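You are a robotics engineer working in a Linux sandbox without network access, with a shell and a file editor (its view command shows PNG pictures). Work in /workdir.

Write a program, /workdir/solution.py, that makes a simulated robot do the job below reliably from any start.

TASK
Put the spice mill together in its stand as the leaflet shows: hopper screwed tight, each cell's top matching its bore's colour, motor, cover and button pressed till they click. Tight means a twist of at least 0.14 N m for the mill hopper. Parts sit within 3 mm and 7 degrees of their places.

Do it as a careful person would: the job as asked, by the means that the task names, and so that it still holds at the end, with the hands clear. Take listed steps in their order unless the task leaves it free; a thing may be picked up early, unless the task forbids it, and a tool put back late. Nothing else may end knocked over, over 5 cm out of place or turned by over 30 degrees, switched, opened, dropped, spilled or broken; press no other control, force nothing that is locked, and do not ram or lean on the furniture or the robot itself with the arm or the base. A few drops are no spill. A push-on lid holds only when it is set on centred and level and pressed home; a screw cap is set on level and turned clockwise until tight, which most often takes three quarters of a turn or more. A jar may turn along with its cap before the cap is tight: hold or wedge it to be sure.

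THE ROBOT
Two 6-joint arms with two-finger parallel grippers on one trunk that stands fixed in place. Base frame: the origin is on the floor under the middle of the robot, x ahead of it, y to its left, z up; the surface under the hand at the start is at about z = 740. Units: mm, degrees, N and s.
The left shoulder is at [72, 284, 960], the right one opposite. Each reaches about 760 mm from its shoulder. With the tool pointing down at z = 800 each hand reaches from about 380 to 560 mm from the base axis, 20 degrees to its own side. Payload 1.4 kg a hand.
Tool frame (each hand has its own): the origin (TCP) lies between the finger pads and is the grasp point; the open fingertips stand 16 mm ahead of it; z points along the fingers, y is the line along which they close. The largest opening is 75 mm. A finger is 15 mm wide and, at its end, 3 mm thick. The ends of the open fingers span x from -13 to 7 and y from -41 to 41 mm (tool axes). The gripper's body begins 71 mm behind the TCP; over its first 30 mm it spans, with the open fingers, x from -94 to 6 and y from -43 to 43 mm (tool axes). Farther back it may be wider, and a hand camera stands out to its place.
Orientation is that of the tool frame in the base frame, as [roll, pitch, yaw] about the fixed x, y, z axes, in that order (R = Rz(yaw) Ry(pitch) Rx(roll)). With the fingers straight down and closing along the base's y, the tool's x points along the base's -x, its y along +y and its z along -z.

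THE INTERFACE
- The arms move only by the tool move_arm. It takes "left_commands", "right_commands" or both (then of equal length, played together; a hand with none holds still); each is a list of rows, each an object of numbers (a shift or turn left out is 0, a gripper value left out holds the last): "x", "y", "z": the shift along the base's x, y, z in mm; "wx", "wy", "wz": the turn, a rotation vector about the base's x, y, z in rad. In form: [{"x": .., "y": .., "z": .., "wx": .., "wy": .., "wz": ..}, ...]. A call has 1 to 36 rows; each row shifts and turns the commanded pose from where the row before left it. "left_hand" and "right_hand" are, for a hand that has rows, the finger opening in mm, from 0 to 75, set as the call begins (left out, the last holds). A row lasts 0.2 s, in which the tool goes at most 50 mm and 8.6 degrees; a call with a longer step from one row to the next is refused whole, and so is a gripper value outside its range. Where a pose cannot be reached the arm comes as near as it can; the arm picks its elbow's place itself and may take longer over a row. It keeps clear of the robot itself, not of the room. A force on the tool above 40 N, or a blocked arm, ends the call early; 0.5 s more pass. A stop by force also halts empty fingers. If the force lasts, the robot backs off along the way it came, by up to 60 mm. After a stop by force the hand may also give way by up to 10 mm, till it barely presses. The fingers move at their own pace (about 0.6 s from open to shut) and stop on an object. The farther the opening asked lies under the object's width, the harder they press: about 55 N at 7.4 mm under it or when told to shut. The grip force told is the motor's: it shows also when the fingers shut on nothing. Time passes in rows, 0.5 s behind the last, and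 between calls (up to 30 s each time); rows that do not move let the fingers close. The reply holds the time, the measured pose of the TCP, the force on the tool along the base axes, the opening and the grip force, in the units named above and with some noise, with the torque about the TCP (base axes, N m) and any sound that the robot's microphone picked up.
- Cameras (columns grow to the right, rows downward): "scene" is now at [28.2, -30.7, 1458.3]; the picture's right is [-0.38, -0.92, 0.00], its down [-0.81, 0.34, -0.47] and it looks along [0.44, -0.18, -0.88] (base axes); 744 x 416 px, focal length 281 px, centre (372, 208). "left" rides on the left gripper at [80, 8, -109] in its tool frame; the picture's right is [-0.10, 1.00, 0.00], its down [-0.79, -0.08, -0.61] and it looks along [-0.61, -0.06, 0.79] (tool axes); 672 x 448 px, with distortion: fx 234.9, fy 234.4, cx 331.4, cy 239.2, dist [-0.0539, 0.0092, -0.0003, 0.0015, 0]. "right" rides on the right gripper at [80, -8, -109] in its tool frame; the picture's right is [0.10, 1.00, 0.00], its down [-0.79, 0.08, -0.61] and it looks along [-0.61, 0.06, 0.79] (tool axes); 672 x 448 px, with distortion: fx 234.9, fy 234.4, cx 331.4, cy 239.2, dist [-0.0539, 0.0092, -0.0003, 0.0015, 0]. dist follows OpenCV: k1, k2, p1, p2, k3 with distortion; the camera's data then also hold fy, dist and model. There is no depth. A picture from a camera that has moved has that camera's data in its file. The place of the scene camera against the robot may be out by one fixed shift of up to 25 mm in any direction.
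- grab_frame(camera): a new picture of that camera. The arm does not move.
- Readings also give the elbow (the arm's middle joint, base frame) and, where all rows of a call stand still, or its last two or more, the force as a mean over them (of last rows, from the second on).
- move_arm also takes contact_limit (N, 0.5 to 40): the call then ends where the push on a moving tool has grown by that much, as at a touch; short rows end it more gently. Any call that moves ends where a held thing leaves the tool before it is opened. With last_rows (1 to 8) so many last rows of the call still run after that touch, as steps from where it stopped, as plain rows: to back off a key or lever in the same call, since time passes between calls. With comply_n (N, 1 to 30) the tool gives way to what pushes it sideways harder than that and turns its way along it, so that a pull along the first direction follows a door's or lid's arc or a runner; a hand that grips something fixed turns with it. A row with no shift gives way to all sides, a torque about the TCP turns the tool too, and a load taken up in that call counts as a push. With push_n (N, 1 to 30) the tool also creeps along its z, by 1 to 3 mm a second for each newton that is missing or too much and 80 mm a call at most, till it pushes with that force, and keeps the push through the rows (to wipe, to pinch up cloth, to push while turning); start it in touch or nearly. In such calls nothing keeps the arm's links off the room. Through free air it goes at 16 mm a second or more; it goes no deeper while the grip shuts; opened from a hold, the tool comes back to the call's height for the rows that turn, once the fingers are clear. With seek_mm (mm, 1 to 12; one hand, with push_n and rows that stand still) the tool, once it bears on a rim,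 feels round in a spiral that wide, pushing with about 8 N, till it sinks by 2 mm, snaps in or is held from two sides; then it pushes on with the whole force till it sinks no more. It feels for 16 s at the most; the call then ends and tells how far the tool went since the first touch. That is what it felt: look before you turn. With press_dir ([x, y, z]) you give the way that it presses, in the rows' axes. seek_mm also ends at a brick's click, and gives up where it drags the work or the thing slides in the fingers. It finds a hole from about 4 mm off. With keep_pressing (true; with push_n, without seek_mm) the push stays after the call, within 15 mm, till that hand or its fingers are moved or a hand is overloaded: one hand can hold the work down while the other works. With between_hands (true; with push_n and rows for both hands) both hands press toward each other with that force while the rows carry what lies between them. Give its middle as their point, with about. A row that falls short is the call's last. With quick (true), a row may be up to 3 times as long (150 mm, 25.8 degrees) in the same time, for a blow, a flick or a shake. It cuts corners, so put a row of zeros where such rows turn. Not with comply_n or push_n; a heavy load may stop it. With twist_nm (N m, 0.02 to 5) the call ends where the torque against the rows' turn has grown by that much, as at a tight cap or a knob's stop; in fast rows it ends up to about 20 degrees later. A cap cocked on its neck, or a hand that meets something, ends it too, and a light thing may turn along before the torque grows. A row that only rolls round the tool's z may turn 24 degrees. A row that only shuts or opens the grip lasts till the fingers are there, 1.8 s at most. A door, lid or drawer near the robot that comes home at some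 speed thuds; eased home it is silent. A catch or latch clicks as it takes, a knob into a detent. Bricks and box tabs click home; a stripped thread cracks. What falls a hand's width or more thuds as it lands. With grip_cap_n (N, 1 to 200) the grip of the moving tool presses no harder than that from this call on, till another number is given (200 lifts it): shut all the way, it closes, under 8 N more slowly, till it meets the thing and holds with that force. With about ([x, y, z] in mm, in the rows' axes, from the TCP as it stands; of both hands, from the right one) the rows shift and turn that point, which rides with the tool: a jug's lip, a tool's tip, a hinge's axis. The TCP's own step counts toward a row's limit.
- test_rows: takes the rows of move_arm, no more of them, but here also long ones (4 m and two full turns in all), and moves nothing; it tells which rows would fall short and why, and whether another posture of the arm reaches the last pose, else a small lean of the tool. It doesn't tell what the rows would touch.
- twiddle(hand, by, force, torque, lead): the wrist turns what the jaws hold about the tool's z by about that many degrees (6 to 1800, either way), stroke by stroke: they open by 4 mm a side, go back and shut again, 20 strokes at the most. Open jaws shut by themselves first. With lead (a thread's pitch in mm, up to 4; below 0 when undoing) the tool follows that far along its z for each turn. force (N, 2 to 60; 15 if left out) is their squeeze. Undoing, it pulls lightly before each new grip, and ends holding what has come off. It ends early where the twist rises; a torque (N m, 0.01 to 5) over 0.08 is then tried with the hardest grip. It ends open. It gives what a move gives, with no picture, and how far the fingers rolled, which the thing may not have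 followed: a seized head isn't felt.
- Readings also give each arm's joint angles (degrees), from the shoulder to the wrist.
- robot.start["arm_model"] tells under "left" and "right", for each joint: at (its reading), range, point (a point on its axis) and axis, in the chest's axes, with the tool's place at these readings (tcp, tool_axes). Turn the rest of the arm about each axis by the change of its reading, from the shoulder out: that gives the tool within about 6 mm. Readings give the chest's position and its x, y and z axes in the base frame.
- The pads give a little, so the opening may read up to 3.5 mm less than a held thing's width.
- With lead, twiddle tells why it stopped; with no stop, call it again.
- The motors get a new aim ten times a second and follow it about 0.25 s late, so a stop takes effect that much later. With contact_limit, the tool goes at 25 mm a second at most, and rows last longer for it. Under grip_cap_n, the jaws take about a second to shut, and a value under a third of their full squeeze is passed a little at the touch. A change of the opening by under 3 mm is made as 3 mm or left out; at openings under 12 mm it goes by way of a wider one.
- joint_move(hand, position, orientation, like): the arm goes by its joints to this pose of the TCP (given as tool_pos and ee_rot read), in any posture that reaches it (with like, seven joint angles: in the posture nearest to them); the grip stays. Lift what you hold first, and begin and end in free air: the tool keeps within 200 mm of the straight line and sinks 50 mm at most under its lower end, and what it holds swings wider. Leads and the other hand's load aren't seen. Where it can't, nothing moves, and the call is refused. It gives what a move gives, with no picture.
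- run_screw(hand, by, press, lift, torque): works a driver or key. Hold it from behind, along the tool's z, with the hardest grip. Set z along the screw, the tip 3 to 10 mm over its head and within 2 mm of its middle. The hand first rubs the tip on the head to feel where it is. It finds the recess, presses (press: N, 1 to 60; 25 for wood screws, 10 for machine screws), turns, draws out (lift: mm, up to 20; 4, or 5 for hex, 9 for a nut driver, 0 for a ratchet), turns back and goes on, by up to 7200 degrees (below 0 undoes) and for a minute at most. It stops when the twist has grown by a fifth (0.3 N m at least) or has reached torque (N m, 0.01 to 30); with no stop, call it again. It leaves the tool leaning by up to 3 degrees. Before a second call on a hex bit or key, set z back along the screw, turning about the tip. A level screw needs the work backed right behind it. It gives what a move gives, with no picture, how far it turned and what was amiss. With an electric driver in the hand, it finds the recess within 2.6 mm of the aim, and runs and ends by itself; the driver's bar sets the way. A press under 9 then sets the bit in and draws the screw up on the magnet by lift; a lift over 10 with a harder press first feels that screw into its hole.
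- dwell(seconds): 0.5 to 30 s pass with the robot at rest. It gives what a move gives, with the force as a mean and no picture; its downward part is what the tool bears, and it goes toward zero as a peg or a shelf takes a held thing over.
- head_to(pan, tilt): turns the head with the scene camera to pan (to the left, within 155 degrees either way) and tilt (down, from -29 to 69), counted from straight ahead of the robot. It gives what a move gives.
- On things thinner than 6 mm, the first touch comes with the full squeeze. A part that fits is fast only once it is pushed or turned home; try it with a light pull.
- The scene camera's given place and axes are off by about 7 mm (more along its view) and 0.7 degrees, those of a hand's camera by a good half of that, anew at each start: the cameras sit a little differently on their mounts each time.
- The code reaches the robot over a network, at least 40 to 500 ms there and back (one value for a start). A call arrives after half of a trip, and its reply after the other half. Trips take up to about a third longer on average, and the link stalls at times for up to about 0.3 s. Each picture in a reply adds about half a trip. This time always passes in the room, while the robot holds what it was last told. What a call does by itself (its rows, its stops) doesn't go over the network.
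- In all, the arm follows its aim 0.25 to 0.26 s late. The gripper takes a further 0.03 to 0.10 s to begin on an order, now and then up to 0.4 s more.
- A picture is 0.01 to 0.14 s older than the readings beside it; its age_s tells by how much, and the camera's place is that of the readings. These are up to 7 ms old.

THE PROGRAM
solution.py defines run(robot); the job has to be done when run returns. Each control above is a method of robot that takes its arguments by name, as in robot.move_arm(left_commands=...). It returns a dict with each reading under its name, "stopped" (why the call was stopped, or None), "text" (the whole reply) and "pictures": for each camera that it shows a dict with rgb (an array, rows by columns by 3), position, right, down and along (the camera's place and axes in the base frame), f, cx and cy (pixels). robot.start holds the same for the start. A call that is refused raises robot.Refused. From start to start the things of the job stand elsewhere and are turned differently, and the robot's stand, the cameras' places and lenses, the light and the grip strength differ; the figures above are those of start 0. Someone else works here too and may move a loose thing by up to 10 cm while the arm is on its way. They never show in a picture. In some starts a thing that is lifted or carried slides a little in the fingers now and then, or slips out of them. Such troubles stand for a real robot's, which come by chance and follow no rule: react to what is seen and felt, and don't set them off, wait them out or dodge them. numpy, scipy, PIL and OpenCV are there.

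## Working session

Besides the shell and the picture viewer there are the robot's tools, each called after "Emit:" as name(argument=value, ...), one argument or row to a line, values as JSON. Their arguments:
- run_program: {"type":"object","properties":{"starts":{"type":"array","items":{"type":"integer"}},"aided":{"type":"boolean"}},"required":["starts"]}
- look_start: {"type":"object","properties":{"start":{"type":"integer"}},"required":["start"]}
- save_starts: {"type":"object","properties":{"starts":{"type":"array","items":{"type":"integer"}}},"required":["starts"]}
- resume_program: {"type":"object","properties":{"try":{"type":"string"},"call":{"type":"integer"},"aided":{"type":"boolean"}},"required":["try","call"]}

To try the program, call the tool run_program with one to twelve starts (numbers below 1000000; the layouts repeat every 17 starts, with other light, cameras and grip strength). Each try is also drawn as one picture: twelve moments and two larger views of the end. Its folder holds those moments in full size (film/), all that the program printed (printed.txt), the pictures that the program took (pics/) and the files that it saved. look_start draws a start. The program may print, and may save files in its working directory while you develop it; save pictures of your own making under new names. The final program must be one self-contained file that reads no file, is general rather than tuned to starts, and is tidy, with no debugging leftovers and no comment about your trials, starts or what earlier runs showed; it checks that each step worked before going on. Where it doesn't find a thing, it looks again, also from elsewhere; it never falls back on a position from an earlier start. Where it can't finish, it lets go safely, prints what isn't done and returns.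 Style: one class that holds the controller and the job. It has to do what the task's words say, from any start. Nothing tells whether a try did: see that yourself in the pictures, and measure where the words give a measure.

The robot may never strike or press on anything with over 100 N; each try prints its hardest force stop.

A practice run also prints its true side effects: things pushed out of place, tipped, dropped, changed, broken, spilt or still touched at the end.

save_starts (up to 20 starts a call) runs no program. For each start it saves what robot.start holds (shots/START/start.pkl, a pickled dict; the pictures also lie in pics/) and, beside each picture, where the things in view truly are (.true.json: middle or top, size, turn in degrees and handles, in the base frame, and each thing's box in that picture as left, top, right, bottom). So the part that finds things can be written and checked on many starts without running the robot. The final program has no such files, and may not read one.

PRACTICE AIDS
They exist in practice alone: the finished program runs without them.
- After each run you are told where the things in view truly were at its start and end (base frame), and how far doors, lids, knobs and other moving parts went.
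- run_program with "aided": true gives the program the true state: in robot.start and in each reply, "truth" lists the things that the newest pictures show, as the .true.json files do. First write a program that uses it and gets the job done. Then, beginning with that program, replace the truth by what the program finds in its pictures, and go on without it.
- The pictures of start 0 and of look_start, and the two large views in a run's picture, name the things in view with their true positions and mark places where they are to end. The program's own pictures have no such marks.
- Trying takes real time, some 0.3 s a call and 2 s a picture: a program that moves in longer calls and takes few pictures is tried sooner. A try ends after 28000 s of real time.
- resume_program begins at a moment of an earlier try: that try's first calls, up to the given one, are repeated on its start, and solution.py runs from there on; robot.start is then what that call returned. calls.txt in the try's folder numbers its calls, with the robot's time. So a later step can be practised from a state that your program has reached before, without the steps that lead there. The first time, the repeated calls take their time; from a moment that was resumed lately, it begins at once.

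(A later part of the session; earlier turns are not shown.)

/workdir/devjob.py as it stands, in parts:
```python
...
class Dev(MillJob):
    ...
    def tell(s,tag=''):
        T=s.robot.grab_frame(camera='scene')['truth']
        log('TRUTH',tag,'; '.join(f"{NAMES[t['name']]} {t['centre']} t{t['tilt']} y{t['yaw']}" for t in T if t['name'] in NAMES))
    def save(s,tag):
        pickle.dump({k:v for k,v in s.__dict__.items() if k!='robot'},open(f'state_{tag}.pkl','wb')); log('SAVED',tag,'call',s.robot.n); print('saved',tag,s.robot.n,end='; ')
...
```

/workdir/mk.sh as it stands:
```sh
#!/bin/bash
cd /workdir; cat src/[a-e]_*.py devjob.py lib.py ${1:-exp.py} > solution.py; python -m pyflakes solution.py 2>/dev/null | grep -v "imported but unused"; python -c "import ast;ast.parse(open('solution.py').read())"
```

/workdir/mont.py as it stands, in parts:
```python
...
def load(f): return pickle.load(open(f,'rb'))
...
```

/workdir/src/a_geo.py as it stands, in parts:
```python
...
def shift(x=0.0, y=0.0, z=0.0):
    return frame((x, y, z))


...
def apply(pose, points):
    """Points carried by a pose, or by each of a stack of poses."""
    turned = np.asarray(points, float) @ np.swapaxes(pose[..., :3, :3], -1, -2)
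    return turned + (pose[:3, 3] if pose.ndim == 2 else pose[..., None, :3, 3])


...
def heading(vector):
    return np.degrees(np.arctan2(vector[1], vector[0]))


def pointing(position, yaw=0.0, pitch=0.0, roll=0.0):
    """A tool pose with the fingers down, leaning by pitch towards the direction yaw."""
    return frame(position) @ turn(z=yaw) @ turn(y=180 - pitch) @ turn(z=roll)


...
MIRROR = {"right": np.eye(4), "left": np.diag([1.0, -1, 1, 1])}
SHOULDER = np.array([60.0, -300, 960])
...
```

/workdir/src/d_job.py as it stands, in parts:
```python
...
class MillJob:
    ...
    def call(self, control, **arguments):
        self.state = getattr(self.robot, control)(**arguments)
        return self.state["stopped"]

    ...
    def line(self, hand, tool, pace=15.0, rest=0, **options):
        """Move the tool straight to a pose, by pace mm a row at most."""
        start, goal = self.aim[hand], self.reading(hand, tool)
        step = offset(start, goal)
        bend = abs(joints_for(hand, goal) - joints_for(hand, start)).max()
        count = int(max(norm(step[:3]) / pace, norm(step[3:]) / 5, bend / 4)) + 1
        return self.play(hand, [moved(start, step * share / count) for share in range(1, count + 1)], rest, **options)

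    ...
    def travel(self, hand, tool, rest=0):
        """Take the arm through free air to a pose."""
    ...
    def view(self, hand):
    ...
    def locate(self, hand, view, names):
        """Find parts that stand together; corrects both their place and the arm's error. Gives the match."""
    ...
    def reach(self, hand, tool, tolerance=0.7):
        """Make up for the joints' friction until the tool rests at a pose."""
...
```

```bash
cd /workdir && cat src/c_plan.py src/d_job.py
```

```text
# ---------------------------------------------------------------- bulk and grasps

RADIUS["board"], HEIGHT["board"] = 36, 7        # the cells' rest, as a disc under each cell
GRIPPER = np.array(
    [[x, y, -85, 21] for x in (-78, -44, -10) for y in (-28, 0, 28)]
    + [[-44, 0, z, 38] for z in (-120, -150)] + [[10, 0, -115, 15], [45, 0, -115, 15], [84, 0, -115, 21]], float)
ANCHOR = np.array([0.0, 0, 8])                  # the point between the pads that is put on a part's axis
GRIP_HEIGHT = {"stand": 18, "foot": 29, "cone": 51, "hopper": 23, "motor": 38, "cell": 25, "cover": 48, "button": 0}
WALL = 37                                       # radius of the middle of the stand's wall
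WIDTH = {"stand": 22, "foot": 51, "cone": 12, "hopper": 50, "motor": 44.4, "cell": 14, "cover": 51, "button": 24}
OPENING = {"stand": 38, "foot": 75, "cone": 40, "hopper": 75, "motor": 72, "cell": 28, "cover": 75, "button": 50}


def kind(name):
    return name.rstrip("0123456789")


def middle(name, pose):
    return apply(pose, [0, 0, HEIGHT[kind(name)] / 2])


def hand_balls(gap, load=None):
    """Balls (x, y, z, radius) in the tool frame that cover the hand and its load, a (name, pose) pair."""
    balls = [GRIPPER]
    for side in (-1, 1):
        back, heel, tip, edge, waist, knuckle, root, far = finger(gap, side)
        for ends in ((heel, back), (tip, edge), (edge, waist), (waist, knuckle), (back, far),
                     (heel + [0, 3 * side, 0], (root + far) / 2)):
            balls.append(np.c_[np.linspace(*ends, 5), np.zeros(5)])
    if load:
        radius, height = RADIUS[kind(load[0])], HEIGHT[kind(load[0])]
        rims = [(radius * np.cos(a), radius * np.sin(a), z) for a in np.arange(8) * np.pi / 4
                for z in (0, height / 2, height)]
        balls.append(np.c_[apply(load[1], rims), np.zeros(len(rims))])
    return np.vstack(balls)


def arm_balls(hand, joints, carried):
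    """Centres and radii of balls that cover an arm and the balls it carries, for a stack of joint angles."""
    frames = chain(hand, joints)
    spots = frames[:, :, :3, 3]
    links = np.stack([spots[:, index] + share * (spots[:, index + 1] - spots[:, index])
                      for index, shares in ((1, (0.5, 0.75)), (2, (0, 0.25, 0.5, 0.75)), (3, (0,)), (4, (0, 1)))
                      for share in shares], 1)
    return (np.concatenate([links, apply(frames[:, -1], carried[:, :3])], 1),
            np.r_[np.full(links.shape[1], 50), carried[:, 3]])


def distance_to(name, pose, points):
    """Signed distance of points from the cylinder round a thing."""
    local = apply(inv(pose), points)
    out = np.hypot(local[..., 0], local[..., 1]) - RADIUS[kind(name)]
    over = np.maximum(-local[..., 2], local[..., 2] - HEIGHT[kind(name)])
    return np.hypot(np.maximum(out, 0), np.maximum(over, 0)) + np.minimum(np.maximum(out, over), 0)


def backed(tool, distance):
    """The tool drawn back and up from a grasp, within the plane of its pads."""
    across, along = tool[..., :3, 1], tool[..., :3, 2]
    result = np.array(tool)
    result[..., :3, 3] += distance * unit(unit(UP - across * across[..., 2:]) - along)
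    return result


def grasps(name, pose):
    """Tool poses that would hold a standing or lying part, and what speaks against each."""
    part, axis, tools, costs = kind(name), pose[:3, 2], [], []
    if abs(axis[2]) > 0.7:
        ways = [(yaw, pitch, 0) for yaw in range(0, 360, 10) for pitch in (0, 10, 20, 30, 38, 45, 50, 55, 60)]
    else:
        ways = [(heading(axis) + flip, pitch, lean) for flip in (0, 180) for pitch in range(-50, 51, 10)
                for lean in ((0, -15, 15, -30, 30) if RADIUS[part] > 20 else (0,))]
    floor = middle(name, pose)[2] - 5 if part == "cell" and abs(axis[2]) < 0.7 else TABLE + 3
    for yaw, pitch, lean in ways:
        for side in (-WALL, WALL) if part == "stand" else (0,):
            tool = frame(apply(pose, [0, 0, GRIP_HEIGHT[part]])) @ turn(z=yaw) @ shift(y=side) @ turn(x=lean)
            tool = tool @ turn(y=180 - pitch) @ frame(-ANCHOR)
            tips = apply(tool, np.vstack([finger(OPENING[part], way)[:4] for way in (-1, 1)]))
            lowest = apply(pose, [0, 0, 12])[2] if part == "stand" else floor
            rise = max(lowest - tips[:, 2].min(), 0) / np.cos(np.radians(lean))
            tools.append(frame(rise * turn(z=yaw)[:3, :3] @ turn(x=lean)[:3, 2]) @ tool)
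            costs.append((pitch / 40) ** 2 + (lean / 20) ** 2 + (pitch < 0) * 0.3)
    return np.array(tools), np.array(costs)


# ---------------------------------------------------------------- the job

SEAT = {"stand": 0, "foot": 8, "cone": 20, "hopper": 44, "motor": 79, "cell": 97, "cover": 89, "button": 163}
MOUTH = {"foot": 22, "cone": 52, "hopper": 52, "motor": 84, "cell": 137, "cover": 150, "button": 171}
PARK = {hand: MIRROR[hand] @ pointing((130, -540, 1020), -75) @ MIRROR[hand] for hand in HANDS}
OTHER = {"left": "right", "right": "left"}
STILL = {"x": 0.0}
DRIFT = np.diag([0] * 6 + [1.5, 1.5, 1.5, 0.3, 0.3, 0.3]) ** 2     # change of an arm's error over 100 mm


class Setback(Exception):
    """A step did not work out and has to be tried again."""


class MillJob:
    def __init__(self, robot):
        self.robot, self.state = robot, robot.start
        self.aim = {hand: self.read(hand) for hand in HANDS}
        self.error = {hand: np.zeros(12) for hand in HANDS}
        self.doubt = {hand: np.diag([0.5, 0.8, 0.8, 2, 1.3, 2, 4, 4, 5, 0.5, 0.5, 0.5]) ** 2 for hand in HANDS}
        self.last_look = dict(self.aim)
        self.load = dict.fromkeys(HANDS)
        self.things, self.unsure, self.built = {}, {}, []
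        self.random = np.random.default_rng(0)
        self.told, self.mount = {}, {}
        for hand in HANDS:
            picture = robot.start["pictures"][hand]
            self.told[hand] = inv(self.read(hand)) @ camera_pose(picture)
            self.mount[hand] = View(picture, self.told[hand]).calibrate(self.gap(hand))[0]

    # ------------------------------------------------------------ readings

    def read(self, hand):
        return euler(self.state[hand + "_tool_pos"], self.state[hand + "_ee_rot"])

    def gap(self, hand):
        return self.state[hand + "_finger_gap"]

    def actual(self, hand, reading=None):
        """Where the tool truly is at a reading, as far as the pictures have told."""
        reading = self.read(hand) if reading is None else reading
        return moved(reading, error_map(hand, reading) @ self.error[hand])

    def reading(self, hand, tool):
        """What the arm has to read for the tool to be truly at a pose."""
        rough = moved(tool, -error_map(hand, tool) @ self.error[hand])
        return moved(tool, -error_map(hand, rough) @ self.error[hand])

    # ------------------------------------------------------------ moving

    def call(self, control, **arguments):
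        self.state = getattr(self.robot, control)(**arguments)
        return self.state["stopped"]

    def play(self, hand, readings, rest=0, **options):
        """Lead the arm through these readings; tells why it was stopped, if it was."""
        steps = [offset(one, other) for one, other in zip([self.aim[hand], *readings], readings)]
        rows = [dict(zip(("x", "y", "z", "wx", "wy", "wz"), np.r_[step[:3], np.radians(step[3:])].tolist()))
                for step in steps] + [STILL] * rest
        for first in range(0, len(rows), 36):
            stopped = self.call("move_arm", **{hand + "_commands": rows[first:first + 36]}, **options)
            if stopped or "push_n" in options:
                self.aim[hand] = self.read(hand)
                return stopped
        self.aim[hand] = readings[-1] if len(readings) else self.aim[hand]
        return None

    def line(self, hand, tool, pace=15.0, rest=0, **options):
        """Move the tool straight to a pose, by pace mm a row at most."""
        start, goal = self.aim[hand], self.reading(hand, tool)
        step = offset(start, goal)
        bend = abs(joints_for(hand, goal) - joints_for(hand, start)).max()
        count = int(max(norm(step[:3]) / pace, norm(step[3:]) / 5, bend / 4)) + 1
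        return self.play(hand, [moved(start, step * share / count) for share in range(1, count + 1)], rest, **options)

    def grip(self, hand, opening):
        self.play(hand, [], 1, **{hand + "_hand": float(opening)})

    def clearance(self, hand, joints, carried, skip=()):
        """The least distance of arm and carried balls from table, things and other arm, for a stack of joints."""
        centres, radii = arm_balls(hand, joints, carried)
        room = np.minimum(centres[..., 2] - TABLE, self.distance_to_unknown(centres))
        for name, pose in self.things.items():
            if name not in skip:
                room = np.minimum(room, distance_to(name, pose, centres))
        other = OTHER[hand]
        spots, sizes = arm_balls(other, joints_for(other, self.read(other))[None],
                                 hand_balls(self.gap(other), self.load[other]))
        for spot, size in zip(spots[0, ::2], sizes[::2]):
            room = np.minimum(room, norm(centres - spot, axis=-1) - size - 10)
        return (room - radii).min(1)

    def distance_to_unknown(self, points):
        return np.maximum(points[..., 2] - 900, np.minimum(points[..., 0] - 140, 730 - points[..., 0]))

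    def travel(self, hand, tool, rest=0):
        """Take the arm through free air to a pose."""
        goal = self.reading(hand, tool)
        ends = joints_for(hand, np.array([self.aim[hand], goal]))
        carried = hand_balls(self.gap(hand), self.load[hand])
        tight = self.clearance(hand, ends, carried) - 2

        def fill(corners, degrees):
            return np.vstack([np.linspace(one, other, int(abs(other - one).max() / degrees) + 2)[1:]
                              for one, other in zip(corners, corners[1:])])

        def margin(corners):
            path = fill(corners, 3)
            away = abs(path[:, None] - ends).max(2)
            return (self.clearance(hand, path, carried) - np.minimum((tight + away).min(1), 30)).min()

        routes = [ends]
        for _ in range(300):
            shares = np.sort(self.random.uniform(0, 1, self.random.integers(1, 3)))[:, None]
            raised = self.random.normal([0, -1, 0.4, 0.3, 0, 0], [0.4, 0.6, 0.8, 0.8, 0.5, 0.5], (len(shares), 6))
            via = ends[0] + shares * (ends[1] - ends[0]) + raised * self.random.uniform(5, 40)
            routes.append([ends[0], *np.clip(via, LOWEST + 10, HIGHEST - 10), ends[1]])
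        routes.sort(key=lambda corners: norm(np.diff(corners, axis=0), axis=1).sum())
        route = next((corners for corners in routes if margin(corners) >= 0), None)
        if route is None:
            raise Setback("no free way for the " + hand + " arm")
        path, readings = fill(route, 0.5), [self.aim[hand]]
        poses, last = tool_at(hand, path), ends[0]
        for joints, pose in zip(path[:-1], poses):
            step = offset(readings[-1], pose)
            if norm(step[:3]) > 32 or norm(step[3:]) > 6.5 or abs(joints - last).max() > 5.5:
                readings.append(pose)
                last = joints
        if self.play(hand, readings[1:] + [goal], rest):
            raise Setback("the " + hand + " arm was stopped on its way")

    def park(self, hand):
        if norm(self.aim[hand][:3, 3] - PARK[hand][:3, 3]) > 40:
            self.travel(hand, PARK[hand])

    # ------------------------------------------------------------ looking with a hand's camera

    def view(self, hand):
        picture = self.robot.grab_frame(camera=hand)["pictures"][hand]
        reading = camera_pose(picture) @ inv(self.told[hand])
        gone = offset(self.last_look[hand], reading)
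        self.doubt[hand] = self.doubt[hand] + DRIFT * min(0.15 + norm(gone[:3]) / 100 + norm(gone[3:]) / 30, 2)
        self.last_look[hand] = reading
        tool = self.actual(hand, reading)
        view = View(picture, tool @ self.mount[hand])
        for side in (-1, 1):
            view.hide(apply(tool, finger(self.gap(hand), side)))
        view.hide(apply(tool, PALM))
        return view

    def bodies(self, hand, view, but=()):
        """All parts that could hide something in a view."""
        poses = dict(self.things)
        if self.load[hand]:
            poses[self.load[hand][0]] = view.pose @ inv(self.mount[hand]) @ self.load[hand][1]
        return [(kind(name), pose) for name, pose in poses.items() if name not in but and kind(name) in PROFILES]

    def locate(self, hand, view, names):
        """Find parts that stand together; corrects both their place and the arm's error. Gives the match."""
        guess = self.things[names[0]]
        group = [(kind(name), inv(guess) @ self.things[name]) for name in names]
        pivot = np.mean([middle(name, self.things[name]) for name in names], 0)
        lever = np.eye(6)
        lever[:3, 3:] = np.radians(np.cross(pivot - self.last_look[hand][:3, 3], np.eye(3)))
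        effect = -lever @ error_map(hand, self.last_look[hand])
        own = np.diag(self.unsure[names[0]]) ** 2
        spread = effect @ self.doubt[hand] @ effect.T + own
        pose, match, left = view.fit(group, guess, spread, self.bodies(hand, view, names))
        if match < 0.33:
            return match
        local = frame(apply(inv(guess), pivot))
        gain = self.doubt[hand] @ effect.T @ inv(spread)
        self.error[hand] = self.error[hand] + gain @ offset(guess @ local, pose @ local)
        self.doubt[hand] = self.doubt[hand] - gain @ (spread - left) @ gain.T
        camera = self.actual(hand, self.last_look[hand]) @ self.mount[hand]
        for name, (_, place) in zip(names, group):
            self.things[name] = camera @ inv(view.pose) @ pose @ place
            self.unsure[name] = np.array([3, 3, 0.5, 0.3, 0.3, 3])
        view.pose, view.eye = camera, camera[:3, 3]
        return match

    def check_load(self, hand, view):
        """Measure how the held part sits in the fingers. Gives the match."""
        name, place = self.load[hand]
        tool = view.pose @ inv(self.mount[hand])
        axes = np.kron(np.eye(2), tool[:3, :3])
        spread = axes @ np.diag([3, 0.7, 3, 1, 4, 1]) ** 2 @ axes.T
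        pose, match, _ = view.fit([(kind(name), np.eye(4))], tool @ place, spread, self.bodies(hand, view, [name]))
        if match > 0.33:
            self.load[hand] = name, inv(tool) @ pose
        return match

    # ------------------------------------------------------------ choosing poses

    def strain(self, hand, tools, gap, skip, lifts):
        """What speaks against each tool pose and the way up from it; infinite where it can't be taken."""
        cost = np.zeros(len(tools))
        for lift in lifts:
            open_ = np.flatnonzero(np.isfinite(cost))
            if not len(open_):
                break
            poses = lift(tools[open_])
            joints = joints_for(hand, self.reading(hand, poses))
            spare = np.minimum(joints - LOWEST, HIGHEST - joints).min(1)
            extra = np.where(spare > 2, (np.maximum(15 - spare, 0) / 8) ** 2, np.inf)
            extra += (np.maximum(55 - joints[:, 2], 0) / 20) ** 2
            near = np.isfinite(extra)
            if near.any():
                room = self.clearance(hand, joints_for(hand, poses[near]), hand_balls(gap), skip)
                extra[near] += np.where(room > 0.5, (np.maximum(12 - room, 0) / 8) ** 2, np.inf)
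            cost[open_] = np.maximum(cost[open_], extra)
        return cost

    def placings(self, hand, name, place, seat, rise):
        """Tool poses that put a part, held as place, on a seat in any turn about the vertical, with their costs."""
        centre = frame(middle(name, seat))
        tools = np.array([centre @ turn(z=yaw) @ inv(centre) @ seat @ inv(place) for yaw in range(0, 360, 10)])
        lifts = (lambda poses: poses), (lambda poses: shift(z=rise) @ poses)
        cost = self.strain(hand, tools, WIDTH[kind(name)] + 5, [name], lifts)
        return tools, cost + (joints_for(hand, tools)[:, 5] / 150) ** 2

    def plan(self, name, seat, rise, hands=HANDS):
        """The hand and grasp by which a part is best taken to a seat, or None."""
        tools, costs = grasps(name, self.things[name])
        lifts = (lambda poses: poses), (lambda poses: backed(poses, 70))
        options = []
        for hand in hands:
            cost = costs + self.strain(hand, tools, OPENING[kind(name)], [name], lifts)
            cost += (joints_for(hand, tools)[:, 5] / 150) ** 2
            options += [(cost[index], hand, index) for index in np.flatnonzero(np.isfinite(cost))]
        best, least = None, np.inf
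        for cost, hand, index in sorted(options)[:80]:
            if cost < least:
                cost += self.placings(hand, name, inv(tools[index]) @ self.things[name], seat, rise)[1].min()
                if cost < least:
                    best, least = (hand, tools[index]), cost
        return best

    # ------------------------------------------------------------ handling

    def take(self, name, seat, rise):
        """Pick a part up in a way that lets it be put on the seat; gives the hand."""
        choice = self.plan(name, seat, rise)
        if not choice:
            raise Setback("no grasp for the " + name)
        hand, tool = choice
        self.park(OTHER[hand])
        self.grip(hand, 75)
        self.travel(hand, backed(tool, 70), 4)
        if self.locate(hand, self.view(hand), [name]) < 0.33:
            raise Setback("the " + name + " is not where it was")
        choice = self.plan(name, seat, rise, [hand])
        if not choice:
            raise Setback("no grasp for the " + name)
        place = inv(choice[1]) @ self.things[name]
        if norm(offset(tool, choice[1])[3:]) > 15:
            self.travel(hand, backed(choice[1], 70))
        self.line(hand, backed(choice[1], 35), rest=4, **{hand + "_hand": OPENING[kind(name)]})
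        if self.locate(hand, self.view(hand), [name]) < 0.33:
            raise Setback("the " + name + " is not where it was")
        tool = self.things[name] @ inv(place)
        if self.line(hand, backed(tool, 20)) or self.line(hand, tool, 6, 2, contact_limit=12):
            self.line(hand, backed(tool, 70))
            raise Setback("the fingers met something at the " + name)
        self.reach(hand, tool)
        self.grip(hand, 0)
        place = inv(self.actual(hand)) @ self.things.pop(name)
        self.load[hand] = name, place
        self.line(hand, backed(shift(z=15) @ tool, 0), 8)
        self.line(hand, backed(shift(z=15) @ tool, 55), rest=3)
        if self.check_load(hand, self.view(hand)) < 0.33:
            self.things[name], self.load[hand] = tool @ place, None
            raise Setback("the " + name + " is not in the fingers")
        return hand

    def reach(self, hand, tool, tolerance=0.7):
        """Make up for the joints' friction until the tool rests at a pose."""
        goal = self.reading(hand, tool)
        for _ in range(3):
            miss = offset(self.read(hand), goal)
            if norm(miss[:3]) < tolerance:
                break
            self.play(hand, [moved(self.aim[hand], np.r_[0.8 * miss[:3], 0.5 * miss[3:]])], 2)

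    def aligned(self, hand, seat):
        """The tool pose nearest to the present one that brings the held part onto a seat."""
        tool = self.actual(hand)
        part = tool @ self.load[hand][1]
        return moved(tool, np.r_[seat[:3, 3] - part[:3, 3], swing(part[:3, 2], seat[:3, 2])], part[:3, 3])

    def bring(self, hand, seat, rise):
        name, place = self.load[hand]
        tools, costs = self.placings(hand, name, place, seat, rise)
        if not np.isfinite(costs.min()):
            raise Setback("no way to set the " + name + " down")
        self.travel(hand, shift(z=rise) @ tools[costs.argmin()], 4)

    def release(self, hand, opening):
        name, place = self.load[hand]
        self.things[name], self.load[hand] = self.actual(hand) @ place, None
        self.grip(hand, opening)
```

```bash
cd /workdir && cat devjob.py lib.py exp.py sh.py dev.py; ls runs; ls start0/pics; cat shots/0/pics/*scene*.true.json | head -c 6000
```

```text
import pickle, json, traceback, time
np.set_printoptions(precision=1,suppress=True,linewidth=200)
NAMES={'mill stand':'stand','mill foot':'foot','grinding cone':'cone','mill hopper':'hopper','motor unit':'motor','battery cell':'cell','mill cover':'cover','mill button':'button'}
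LOG=open('log.txt','w')
def log(*a): print(*a,file=LOG,flush=True)
def true_pose(t):
    n=NAMES[t['name']]; c=np.array(t['centre'])
    if 45<t['tilt']<135:
        a=t['yaw']+(90 if n=='cell' else 180); return frame(c)@turn(z=a)@turn(y=90)@shift(z=-HEIGHT[n]/2)
    return frame(c)@turn(z=t['yaw']+(45 if n=='motor' else 0))@turn(y=180*(t['tilt']>90))@shift(z=-HEIGHT[n]/2)
class Spy:
    def __init__(s,r): s.r=r; s.start=r.start; s.n=0; s.truth=r.start.get('truth'); s.pic=None; s.k=0
    def __getattr__(s,name):
        def f(**k):
            o=getattr(s.r,name)(**k); s.n+=1
            if name=='grab_frame':
                s.truth=o.get('truth'); s.pic=o['pictures'][k['camera']]; log(f'#{s.n} grab',k['camera'],'pic',s.k); s.k+=1
                return o
            hs=[h for h in HANDS if h+'_commands' in k or k.get('hand')==h]
            extra=[l for l in o['text'].split('\n') if not l.startswith(('left','right','time_s','chest','head pan'))]
            log(f'#{s.n} t{o["time_s"]}',name if name!='move_arm' else '',{a:(len(b) if a.endswith('commands') else b) for a,b in k.items()},
                *[f"{o[h+'_tool_pos']} {o[h+'_ee_rot']} F{o.get(h+'_mean force',o[h+'_ft_force'])} T{o[h+'_torque']} g{o[h+'_finger_gap']}/{o[h+'_grip_force']}".replace(', ',' ') for h in hs],*extra)
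            return o
        return f
class Dev(MillJob):
    def tr(s,name,pose):
        T=[t for t in s.robot.truth or [] if NAMES.get(t['name'])==kind(name)]
        if not T: return ''
        c=middle(name,pose); t=min(T,key=lambda t:norm(c-t['centre'])); return f"truth {t['centre']} tilt {t['tilt']} yaw {t['yaw']} est-truth {c-t['centre']}"
    def snap(s,view,bodies,tag):
        k=2; a=cv2.resize(np.clip(view.rgb[:,:,::-1],0,255).astype(np.uint8),None,fx=k,fy=k,interpolation=cv2.INTER_CUBIC)
        P,U,N,S=view.edges(bodies)
        for u,st in zip(U,S): cv2.circle(a,tuple((((u+.5)*k-.5)*16).astype(int).tolist()),12,(0,255,255) if st.any() else (255,255,0),-1,cv2.LINE_AA,4)
        if view.lens.any(): a=a[::-1,::-1][200:800,370:970].copy()
        cv2.putText(a,f'{s.robot.k-1} {tag}',(5,20),0,.7,(255,255,255),2); cv2.imwrite('v%03d.jpg'%(s.robot.k-1),a)
    def view(s,hand):
        v=super().view(hand)
        pickle.dump(dict(pic=s.robot.pic,pose=v.pose,blind=np.packbits(v.blind),truth=s.robot.truth,things=dict(s.things),load=s.load[hand],mount=s.mount[hand],hand=hand,gap=s.gap(hand)),open('p%03d.pkl'%(s.robot.k-1),'wb'))
        s.shown=[]; s.tags=''
        return v
    def locate(s,hand,view,names,*a,**k):
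        old=middle(names[0],s.things[names[0]]); m=super().locate(hand,view,names,*a,**k); p=s.things[names[0]]
        log('   locate',names,'m %.2f'%m,'moved',middle(names[0],p)-old,'axis',np.degrees(p[:3,2]),s.tr(names[0],p),'err',offset(s.read(hand),s.actual(hand)))
        s.shown+=names; s.tags+=' %s %.2f'%(names[0],m); s.redraw(hand,view); return m
    def check_load(s,hand,view,*a,**k):
        old=s.load[hand][1]; m=super().check_load(hand,view,*a,**k); n,pl=s.load[hand]; p=s.actual(hand)@pl; c=shift(z=HEIGHT[kind(n)]/2)
        log('   load',n,'m %.2f'%m,'change',offset(old@c,pl@c),'axis',np.degrees(p[:3,2]),s.tr(n,p))
        s.shown.append(n); s.tags+=' held %.2f'%m; s.redraw(hand,view); return m
    def redraw(s,hand,view):
        s.snap(view,s.bodies(hand,view,[n for n in s.things if n not in s.shown]),s.tags)
    def cheat(s):
        T=s.robot.grab_frame(camera='scene')['truth']; k=0
        for t in T:
            if t['name'] in NAMES:
                n=NAMES[t['name']]; p=true_pose(t)
                if n=='cell':
                    if t['centre'][2]<760: s.things['board%d'%k]=frame((*t['centre'][:2],TABLE))
                    n+=str(k); k+=1
                s.things[n]=p; s.unsure[n]=np.array([8,8,.5,.3,.3,5])
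    def tell(s,tag=''):
        T=s.robot.grab_frame(camera='scene')['truth']
        log('TRUTH',tag,'; '.join(f"{NAMES[t['name']]} {t['centre']} t{t['tilt']} y{t['yaw']}" for t in T if t['name'] in NAMES))
    def save(s,tag):
        pickle.dump({k:v for k,v in s.__dict__.items() if k!='robot'},open(f'state_{tag}.pkl','wb')); log('SAVED',tag,'call',s.robot.n); print('saved',tag,s.robot.n,end='; ')
def resumed(robot,f):
    s=Dev.__new__(Dev); s.__dict__.update(pickle.load(open('/workdir/runs/'+f,'rb'))); s.robot=Spy(robot); return s
def run(robot):
    s=resumed(robot,RESUME) if RESUME else Dev(Spy(robot))
    try: script(s)
    except Exception: log(traceback.format_exc()); print(traceback.format_exc()[-300:])
def insert(s,name,on,top,limit=10,miss=(0,0)):
    base=frame(np.r_[s.things['stand'][:2,3],TABLE]); seat=base@shift(z=SEAT[name]); rise=top+22-SEAT[name]
    hand=take(s,name,seat,rise); s.bring(hand,seat,rise)
    for k in range(3):
        v=s.view(hand); s.check_load(hand,v); s.locate(hand,v,on)
        seat=shift(*miss)@s.things[on[0]]@shift(z=SEAT[name]-SEAT[on[0]])
        log('   rel',(inv(seat)@s.actual(hand)@s.load[hand][1])[:3,3])
        if k<2:
            t=s.aligned(hand,seat@shift(z=MOUTH[name]+5-SEAT[name]))
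            if k==0: s.line(hand,s.aligned(hand,seat@shift(z=top+10-SEAT[name])))
            s.line(hand,t,rest=3); s.reach(hand,t)
    s.save(name+'_over')
    s.line(hand,s.aligned(hand,seat@shift(z=-6)),2,contact_limit=limit)
    log('   rel',(inv(seat)@s.actual(hand)@s.load[hand][1])[:3,3]); s.tell()
    return hand,seat
def let_go(s,hand,seat):
    name=s.load[hand][0]
    s.release(hand,OPENING[kind(name)]); s.line(hand,backed(s.actual(hand),70),rest=4); s.locate(hand,s.view(hand),[name]); s.tell(name); s.save(name)
def begin(s,spot=(330,30)):
    for h in HANDS: s.park(h)
    s.cheat()
    for h in HANDS:
        p=s.things['stand'][:3,3]; b=heading(p-apply(MIRROR[h],SHOULDER))
        s.travel(h,backed(pointing(p+[0,0,20],b,35),110),4); s.locate(h,s.view(h),['stand']); s.park(h)
    seat=frame((*spot,TABLE))
    hand=take(s,'stand',seat,60); s.bring(hand,seat,60)
    s.line(hand,s.aligned(hand,seat@shift(z=12))); s.line(hand,s.aligned(hand,seat@shift(z=-10)),3,contact_limit=10)
    s.release(hand,38); s.line(hand,backed(s.actual(hand),70),rest=4); s.things['stand']=seat; s.unsure['stand']=np.array([8,8,.5,.3,.3,5]); s.locate(hand,s.view(hand),['stand'])
    for name,on,top in(('foot',['stand'],22),('cone',['foot','stand'],52)):
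        let_go(s,*insert(s,name,on,top))
def take(s,name,seat,rise):
    for k in range(3):
        try: return s.take(name,seat,rise)
        except Setback as e:
            log('SETBACK',e); s.unsure[name]=np.array([10,10,.5,.3,.3,15])
    raise Setback('gave up')
RESUME=None
def script(s):
    begin(s)
    let_go(s,*insert(s,'hopper',['foot','stand','cone'],86))
import sys,glob,cv2
from mont import mont
d=sorted(glob.glob('runs/'+sys.argv[1]+'*'))[-1]; a=sys.argv[2:]
fs=[]
for x in a:
    if '-' in x: lo,hi=map(int,x.split('-')); fs+=[f'{d}/v{i:03d}.jpg' for i in range(lo,hi+1)]
    else: fs.append(f'{d}/v{int(x):03d}.jpg')
ims=[i for i in (cv2.imread(f) for f in fs if glob.glob(f))]
if len(ims)>6: ims=[cv2.resize(i,None,fx=.66,fy=.66,interpolation=cv2.INTER_AREA) for i in ims]
mont(ims,min(len(ims),3 if len(ims)<=6 else 4),'tmp/a.png')
import pickle,glob,sys,time
for _f in ('a_geo','b_vis','c_plan','d_job'): exec(compile(open(f'/workdir/src/{_f}.py').read(),_f,'exec'))
from mont import mont,load
np.set_printoptions(precision=2,suppress=True,linewidth=200)
NAMES={'mill stand':'stand','mill foot':'foot','grinding cone':'cone','mill hopper':'hopper','motor unit':'motor','battery cell':'cell','mill cover':'cover','mill button':'button'}
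def tool_of(o,h): return euler(o[h+'_tool_pos'],o[h+'_ee_rot'])
_m={}
def mounts(start):
    if start not in _m:
        st=load(f'/workdir/shots/{start}/start.pkl'); _m[start]={}
        for h in HANDS:
            p=st['pictures'][h]; told=inv(tool_of(st,h))@camera_pose(p)
            _m[start][h]=(told,)+View(p,told).calibrate(st[h+'_finger_gap'])
    return _m[start]
def hview(p,start):
    h=p['cam']; told,true,_=mounts(start)[h]; tool=camera_pose(p)@inv(told); v=View(p,tool@true); v.tool=tool
    for s in(-1,1): v.hide(apply(tool,finger(p['obs'][h+'_finger_gap'],s)))
    v.hide(apply(tool,PALM)); v.blind[330:,200:470]=1
    return v
def true_pose(t):
    n=NAMES[t['name']]; c=np.array(t['centre'])
    if t['tilt']>45:
        a=t['yaw']+(90 if n=='cell' else 180); return frame(c)@turn(z=a)@turn(y=90)@shift(z=-HEIGHT[n]/2)
    return frame(c)@turn(z=t['yaw']+(45 if n=='motor' else 0))@shift(z=-HEIGHT[n]/2)
def draw(v,bodies,k=3,others=(),crop=None):
    a=cv2.resize(np.clip(255*(v.rgb[:,:,::-1]/255.)**.9,0,255).astype(np.uint8),None,fx=k,fy=k,interpolation=cv2.INTER_CUBIC)
    P,U,N,S=v.edges(bodies,others)
    for u,s in zip(U,S): cv2.circle(a,tuple((((u+.5)*k-.5)*16).astype(int).tolist()),14,(0,255,255) if s.any() else (255,255,0),-1,cv2.LINE_AA,4)
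    if crop:
        c=np.clip(((U.min(0)+U.max(0))/2 if len(U) else v.centre)*k,crop//2,v.size*k-crop//2).astype(int); a=a[c[1]-crop//2:c[1]+crop//2,c[0]-crop//2:c[0]+crop//2]
    return a[::-1,::-1].copy() if v.lens.any() else a
002_start2
003_start2
004_start4
005_start4
006_start6
007_start10
008_start1
008_start10
008_start15
008_start8
009_start10
010_start10
011_start10
000_left.json
000_left.png
000_right.json
000_right.png
000_scene.json
000_scene.png
{"time_s": 0.0, "things": [{"name": "mill stand", "centre": [375.0, -142.0, 751.0], "size": [100.0, 100.0, 22.0], "yaw": 112.0, "tilt": 0, "foot_top_z": [740.0, 762.0], "box": [340, 197, 375, 231]}, {"name": "mill foot", "centre": [668.0, -267.0, 762.0], "size": [51.0, 51.0, 44.0], "yaw": 116.0, "tilt": 0, "foot_top_z": [740.0, 784.0], "box": [354, 115, 370, 135]}, {"name": "grinding cone", "centre": [421.0, -452.0, 773.0], "size": [30.0, 30.0, 66.0], "yaw": 97.0, "tilt": 0, "foot_top_z": [740.0, 806.0], "box": [442, 153, 454, 172]}, {"name": "battery cell", "centre": [259.0, -291.0, 755.0], "size": [14.0, 14.0, 50.0], "yaw": -104.0, "tilt": 90, "foot_top_z": [748.0, 762.0], "box": [420, 220, 429, 239]}, {"name": "battery cell", "centre": [251.0, -324.0, 755.0], "size": [14.0, 14.0, 50.0], "yaw": -104.0, "tilt": 90, "foot_top_z": [748.0, 762.0], "box": [432, 218, 442, 237]}, {"name": "battery cell", "centre": [243.0, -357.0, 755.0], "size": [14.0, 14.0, 50.0], "yaw": -104.0, "tilt": 90, "foot_top_z": [748.0, 762.0], "box": [444, 217, 454, 235]}, {"name": "battery cell", "centre": [235.0, -390.0, 755.0], "size": [14.0, 14.0, 50.0], "yaw": -104.0, "tilt": 90, "foot_top_z": [748.0, 762.0], "box": [456, 215, 466, 234]}, {"name": "mill hopper", "centre": [397.0, -377.0, 760.0], "size": [50.0, 50.0, 40.0], "yaw": 115.0,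 "tilt": 0, "foot_top_z": [740.0, 780.0], "box": [420, 168, 440, 189]}, {"name": "motor unit", "centre": [538.0, -232.0, 769.0], "size": [49.0, 49.0, 58.0], "yaw": -101.0, "tilt": 0, "foot_top_z": [740.0, 798.0], "box": [358, 144, 375, 167]}, {"name": "mill cover", "centre": [326.0, -532.0, 765.0], "size": [51.0, 51.0, 82.0], "yaw": -109.0, "tilt": 90, "foot_top_z": [740.0, 791.0], "box": [474, 170, 507, 189]}, {"name": "mill button", "centre": [409.0, -586.0, 747.0], "size": [24.0, 24.0, 14.0], "yaw": -30.0, "tilt": 0, "foot_top_z": [740.0, 754.0], "box": [482, 152, 492, 161]}, {"name": "whipping paddle", "centre": [103.0, -576.0, 769.0], "size": [94.0, 34.0, 58.0], "yaw": -120.0, "tilt": 0, "foot_top_z": [740.0, 798.0]}, {"name": "drive spindle", "centre": [12.0, -624.0, 777.0], "size": [35.0, 35.0, 75.0], "yaw": -135.0, "tilt": 0, "foot_top_z": [740.0, 815.0], "box": [576, 257, 607, 276]}, {"name": "processor lid", "centre": [237.0, -682.0, 765.0], "size": [131.0, 131.0, 50.0], "yaw": 135.0, "tilt": 0, "foot_top_z": [740.0, 790.0], "box": [523, 171, 560, 211]}, {"name": "processor base", "centre": [38.0, -775.0, 807.0], "size": [208.0, 140.0, 135.0], "yaw": -135.0, "tilt": 0, "foot_top_z": [740.0, 875.0], "box": [591, 240, 676, 277]}, {"name": "cell rest", "centre": [247.0, -341.0, 747.0], "size": [140.0, 64.0, 14.0], "yaw": -104.0, "tilt": 0, "foot_top_z": [740.0, 754.0], "box": [415, 214, 470, 243]}]}
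```

```bash
cd /workdir && ls runs/011_start10 | head -80 && tail -40 runs/011_start10/log.txt | cut -c1-260
```

```text
calls.txt
film
film.png
log.txt
p001.pkl
p002.pkl
p003.pkl
p004.pkl
p005.pkl
p006.pkl
p007.pkl
p008.pkl
p009.pkl
p010.pkl
p011.pkl
p012.pkl
p014.pkl
p016.pkl
p017.pkl
p018.pkl
p019.pkl
p020.pkl
p021.pkl
p023.pkl
p025.pkl
p026.pkl
p027.pkl
p028.pkl
p029.pkl
p030.pkl
p032.pkl
pics
printed.txt
solution.py
state_cone.pkl
state_cone_over.pkl
state_foot.pkl
state_foot_over.pkl
state_hopper.pkl
state_hopper_over.pkl
v001.jpg
v002.jpg
v003.jpg
v004.jpg
v005.jpg
v006.jpg
v007.jpg
v008.jpg
v009.jpg
v010.jpg
v011.jpg
v012.jpg
v014.jpg
v016.jpg
v017.jpg
v018.jpg
v019.jpg
v020.jpg
v021.jpg
v023.jpg
v025.jpg
v026.jpg
v027.jpg
v028.jpg
v029.jpg
v030.jpg
v032.jpg
#100 t172.0  {'left_commands': 3} [561.2 -119.6 774.3] [-179.3 45.5 142.0] F[-0.39 0.68 0.34] T[0.0 0.01 -0.03] g74.5/0.1
#101 t173.6  {'left_commands': 1, 'left_hand': 0.0} [561.1 -119.1 772.6] [-179.2 45.6 142.4] F[0.38 -0.03 0.87] T[0.03 0.02 -0.04] g49.8/51.2
#102 t175.0  {'left_commands': 3} [560.6 -118.7 785.0] [-179.2 45.2 142.3] F[-0.8 1.1 -1.5] T[-0.03 0.01 -0.02] g49.8/50.9
#103 t177.1  {'left_commands': 7} [545.7 -105.2 836.1] [-179.2 45.4 142.3] F[1.7 -1.52 0.01] T[-0.02 -0.04 -0.01] g49.8/50.3
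#104 grab left pic 27
   load hopper m 0.57 change [-0.4  0.3  0.3  0.   0.  -0. ] axis [-0.1  0.2 57.3] truth [553.0, -104.0, 823.0] tilt 0 yaw 90.0 est-truth [1.  0.5 0.6]
#105 t181.8  {'left_commands': 17} [322.0 31.2 878.2] [-179.8 44.3 123.2] F[0.74 -0.36 -0.27] T[0.0 -0.02 0.0] g49.8/50.7
#106 grab left pic 28
   load hopper m 0.69 change [ 0.1  0.  -0.2 -0.1  0.1  0.1] axis [ 0.3 -0.9 57.3] truth [326.0, 28.0, 869.0] tilt 1 yaw 71.0 est-truth [ 2.   3.3 -2.9]
   locate ['foot', 'stand', 'cone'] m 0.52 moved [ 0.5 -0.6  0. ] axis [ 0.  -0.3 57.3] truth [327.0, 31.0, 770.0] tilt 0 yaw -111.0 est-truth [ 1.2 -1.  -1.2] err [ 1.8  5.8 -2.2 -1.  -0.4 -0.4]
   rel [-1.3 -1.2 65.9]
#107 t183.8  {'left_commands': 2} [321.7 29.9 863.9] [179.7 42.8 122.7] F[-1.7 0.5 -0.1] T[0.02 0.0 0.04] g49.8/51.6
#108 t185.7  {'left_commands': 6} [319.5 30.4 824.5] [179.7 42.8 122.6] F[0.08 0.01 0.13] T[0.03 0.02 -0.01] g49.8/50.4
#109 t187.1  {'left_commands': 3} [322.1 28.7 825.6] [179.5 43.0 122.6] F[0.06 0.48 0.05] T[0.0 0.01 0.02] g49.8/51.3
#110 t188.4  {'left_commands': 3} [322.6 29.5 824.7] [179.5 42.9 122.6] F[-0.83 0.76 0.37] T[0.0 0.03 0.01] g49.8/50.5
#111 t189.7  {'left_commands': 3} [323.9 30.0 825.1] [179.5 43.2 122.8] F[0.66 -0.29 -0.07] T[0.02 -0.01 0.02] g49.8/51.1
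#112 grab left pic 29
   load hopper m 0.57 change [ 0.2 -0.1 -0.3  0.1 -0.  -0.1] axis [ 0.2 -0.3 57.3] truth [327.0, 26.0, 816.0] tilt 2 yaw 71.0 est-truth [ 2.1  4.9 -0.4]
   locate ['foot', 'stand', 'cone'] m 0.42 moved [ 0.6  1.5 -0. ] axis [-0.  -0.3 57.3] truth [327.0, 31.0, 770.0] tilt 0 yaw -111.0 est-truth [ 1.9  0.5 -1.2] err [ 1.2  4.7 -2.  -1.  -0.4  0.5]
   rel [ 1.5  0.5 12.9]
#113 t192.2  {'left_commands': 4} [322.3 32.7 823.5] [179.2 42.6 122.3] F[0.14 -0.31 -0.96] T[0.03 0.0 0.0] g49.8/50.7
#114 t193.5  {'left_commands': 3} [323.4 32.4 824.0] [179.1 43.0 122.4] F[-0.3 0.1 -0.53] T[0.06 0.03 0.05] g49.8/51.5
#115 t194.8  {'left_commands': 3} [323.5 31.0 825.1] [179.1 43.3 122.2] F[-0.23 0.17 -0.26] T[0.01 0.03 0.02] g49.8/51.1
#116 t196.1  {'left_commands': 3} [324.7 31.8 825.7] [179.0 43.4 122.4] F[0.37 -0.62 -0.29] T[0.03 0.0 0.01] g49.8/50.7
#117 grab left pic 30
   load hopper m 0.58 change [-0.  -0.   0.1 -0.1  0.   0.1] axis [-0.2 -0.5 57.3] truth [328.0, 28.0, 817.0] tilt 2 yaw 71.0 est-truth [ 1.6  3.4 -0.7]
   locate ['foot', 'stand', 'cone'] m 0.43 moved [ 0.  -0.2  0.1] axis [-0.  -0.3 57.3] truth [327.0, 31.0, 770.0] tilt 0 yaw -111.0 est-truth [ 1.9  0.3 -1.1] err [ 1.2  4.7 -2.2 -1.  -0.4  1.1]
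   rel [-0.8  0.5 13.3]
SAVED hopper_over call 117
#118 t199.1  {'left_commands': 11, 'contact_limit': 10} [323.6 32.3 818.3] [179.0 43.5 122.3] F[-1.0 1.7 2.0] T[0.0 0.03 0.03] g49.8/51.1 stopped in row 7 (left hand): the force on the tool changed by as much as was asked; the commanded pose now lies on the ro
   rel [-0.7 -0.7  5.9]
#119 grab scene pic 31
TRUTH  stand [327.0, 31.0, 751.0] t0 y100.0; foot [327.0, 31.0, 771.0] t3 y-113.0; cone [328.0, 30.0, 794.0] t3 y-47.0; cell [446.0, -65.0, 755.0] t90 y-85.0; cell [449.0, -98.0, 755.0] t90 y-85.0; cell [452.0, -132.0, 755.0] t90 y-85.0; cell [454.0, -166.0, 7
#120 t200.5  {'left_commands': 1, 'left_hand': 75.0} [323.6 32.2 818.4] [178.9 43.5 122.3] F[-0.09 0.26 -0.03] T[0.0 -0.02 0.03] g74.9/0.1
#121 t203.0  {'left_commands': 9} [309.3 55.0 881.2] [178.9 43.5 122.7] F[-0.27 -0.15 -0.82] T[-0.01 -0.06 0.03] g74.9/0.1
#122 grab left pic 32
   locate ['hopper'] m 0.47 moved [ 0.8  2.4 -0.1] axis [-0.3  0.3 57.3] truth [327.0, 32.0, 809.0] tilt 0 yaw 71.0 est-truth [ 2.3  2.4 -0.3] err [ 0.9  2.9 -1.7 -0.1 -0.3  1.1]
#123 grab scene pic 33
TRUTH hopper stand [327.0, 31.0, 751.0] t0 y100.0; foot [327.0, 32.0, 770.0] t0 y-113.0; cone [326.0, 32.0, 793.0] t0 y-51.0; cell [446.0, -65.0, 755.0] t90 y-85.0; cell [449.0, -98.0, 755.0] t90 y-85.0; cell [452.0, -132.0, 755.0] t90 y-85.0; cell [454.0, -16
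SAVED hopper call 123
```

View /workdir/start0/pics/000_scene.png

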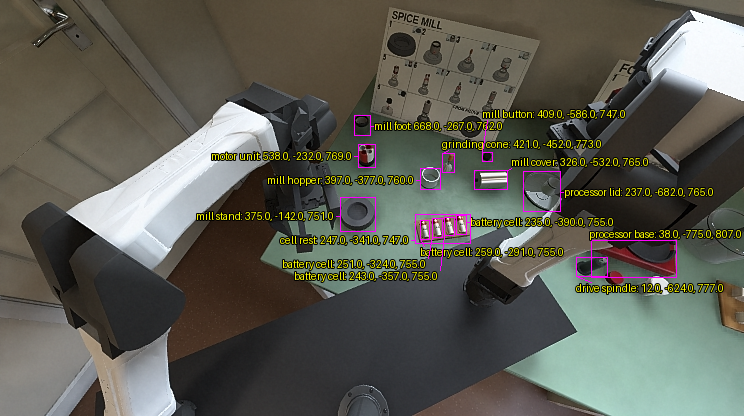

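```bash
cd /workdir && cat > exp.py <<'EOF'
RESUME='011_start10/state_hopper.pkl'
def script(s):
    h='left'
    p=s.things['hopper'][:3,3]; b=heading(p-apply(MIRROR[h],SHOULDER))
    t=pointing(p+[0,0,32],b,0)
    s.travel(h,shift(z=50)@t,4); v=s.view(h); s.locate(h,v,['stand','foot','hopper','cone'])
    p=s.things['hopper'][:3,3]; t=pointing(p+[0,0,32],b,0)
    s.line(h,t,6,2); s.reach(h,t); s.save('at_hopper'); s.tell()
    for k in range(4):
        s.call('twiddle',hand=h,by=120,force=20,torque=0.2,lead=3); s.tell()
EOF
./mk.sh; python - <<'EOF'
import json,glob
for i in range(17):
    T=json.load(open(glob.glob(f'/workdir/shots/{i}/pics/*scene*.true.json')[0]))['things']
    d={}
    for t in T: d.setdefault(t['name'],t['centre'][:2])
    print(i,*[f"{k.split()[-1][:4]}{[int(x) for x in d[k]]}".replace(' ','') for k in ('mill stand','mill foot','grinding cone','mill hopper','motor unit','cell rest','mill cover','mill button') if k in d])
EOF
```

```text
0 stan[375,-142] foot[668,-267] cone[421,-452] hopp[397,-377] unit[538,-232] rest[247,-341] cove[326,-532] butt[409,-586]
1 stan[522,139] foot[633,14] cone[502,270] hopp[370,-64] unit[559,-66] cove[630,190] butt[400,147]
2 stan[632,31] foot[489,76] cone[398,95] hopp[481,167] unit[596,-182] rest[457,-114] cove[599,160] butt[283,137]
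3 stan[615,106] foot[597,-120] cone[331,270] hopp[541,228] unit[355,185] cove[354,-65] butt[497,110]
4 stan[588,339] foot[640,151] cone[428,331] hopp[582,64] unit[540,186] cove[571,-49] butt[488,301]
5 stan[533,283] foot[638,102] cone[597,-10] hopp[308,130] unit[547,66] rest[438,34] cove[586,-189] butt[490,162]
6 stan[332,222] foot[642,315] cone[630,104] hopp[610,167] unit[540,-78] rest[387,39] cove[561,11] butt[509,-184]
7 stan[309,-106] foot[408,201] cone[614,122] hopp[579,-54] unit[588,32] rest[463,-76] cove[646,-241] butt[552,-165]
8 stan[363,201] foot[519,206] cone[617,202] hopp[567,294] unit[556,24] cove[572,-80] butt[305,6]
9 stan[581,42] foot[361,164] cone[445,279] hopp[676,174] unit[516,-237] rest[431,15] cove[499,197] butt[546,-97]
10 stan[470,41] foot[566,154] cone[678,6] hopp[569,-117] unit[608,11] cove[595,-222] butt[344,-121]
11 stan[647,-17] foot[389,160] cone[532,219] hopp[669,163] unit[577,-135] cove[589,-238] butt[445,81]
12 stan[641,20] foot[529,-4] cone[481,154] hopp[556,212] unit[629,-143] rest[481,-158] cove[372,-58] butt[392,150]
13 stan[568,47] foot[582,258] cone[473,157] hopp[379,196] unit[691,32] rest[458,-121] cove[611,-127] butt[343,47]
14 stan[657,84] foot[644,-101] cone[356,-83] hopp[512,82] unit[549,194] rest[473,-83] cove[619,-238] butt[356,77]
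15 stan[599,17] foot[358,119] cone[404,-98] hopp[613,186] unit[484,-195] rest[480,-13] cove[633,-220] butt[427,-277]
16 stan[390,84] foot[593,-15] cone[564,186] hopp[551,78] unit[663,-134] rest[386,-91] cove[658,152] butt[667,0]
```

Emit:
resume_program(
  try="011_start10",
  call=123,
  aided=true,
)

```text
start 10: the program ran to its end; ended at 281 s after 13 calls; force stops 0; side effects: none; picture: runs/012_start10/film.png
truly, at the start (base frame, mm): mill stand middle [470.0, 41.0, 751.0], turned 109.0 degrees; mill foot middle [566.0, 154.0, 762.0], turned -81.0 degrees; grinding cone middle [678.0, 6.0, 773.0], turned -16.0 degrees; battery cell middle [446.0, -65.0, 755.0], turned -85.0 degrees; battery cell middle [449.0, -98.0, 755.0], turned -85.0 degrees; battery cell middle [452.0, -132.0, 755.0], turned -85.0 degrees; battery cell middle [454.0, -166.0, 755.0], turned -85.0 degrees; mill hopper middle [569.0, -117.0, 760.0], turned 89.0 degrees; motor unit middle [608.0, 11.0, 769.0], turned 109.0 degrees; mill cover middle [595.0, -222.0, 765.0], turned -119.0 degrees; mill button middle [344.0, -121.0, 747.0], turned 76.0 degrees; drive spindle middle [450.0, -483.0, 777.0], turned -90.0 degrees; food pusher middle [450.0, -619.0, 767.0], turned -90.0 degrees; paddle knob middle [450.0, -550.0, 748.0], turned 180.0 degrees; whipping paddle middle [480.0, -385.0, 769.0], turned -75.0 degrees; processor base middle [575.0, -571.0, 807.0], turned -90.0 degrees
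truly, at the end (base frame, mm): mill stand middle [327.0, 31.0, 751.0], turned 100.0 degrees; mill foot middle [327.0, 31.0, 770.0], turned 144.0 degrees; grinding cone middle [327.0, 32.0, 793.0], turned -153.0 degrees; battery cell middle [446.0, -65.0, 755.0], turned -85.0 degrees; battery cell middle [449.0, -98.0, 755.0], turned -85.0 degrees; battery cell middle [452.0, -132.0, 755.0], turned -85.0 degrees; battery cell middle [454.0, -166.0, 755.0], turned -85.0 degrees; mill hopper middle [327.0, 31.0, 805.0], turned -45.0 degrees; motor unit middle [608.0, 11.0, 769.0], turned 109.0 degrees; mill cover middle [595.0, -222.0, 765.0], turned -119.0 degrees; mill button middle [344.0, -121.0, 747.0], turned 76.0 degrees; cell rest middle [450.0, -115.0, 747.0], turned -85.0 degrees; drive spindle middle [450.0, -483.0, 777.0], turned -90.0 degrees; food pusher middle [450.0, -619.0, 767.0], turned -90.0 degrees; paddle knob middle [450.0, -550.0, 748.0], turned 180.0 degrees; whipping paddle middle [480.0, -385.0, 769.0], turned -75.0 degrees
saved at_hopper 4;
```

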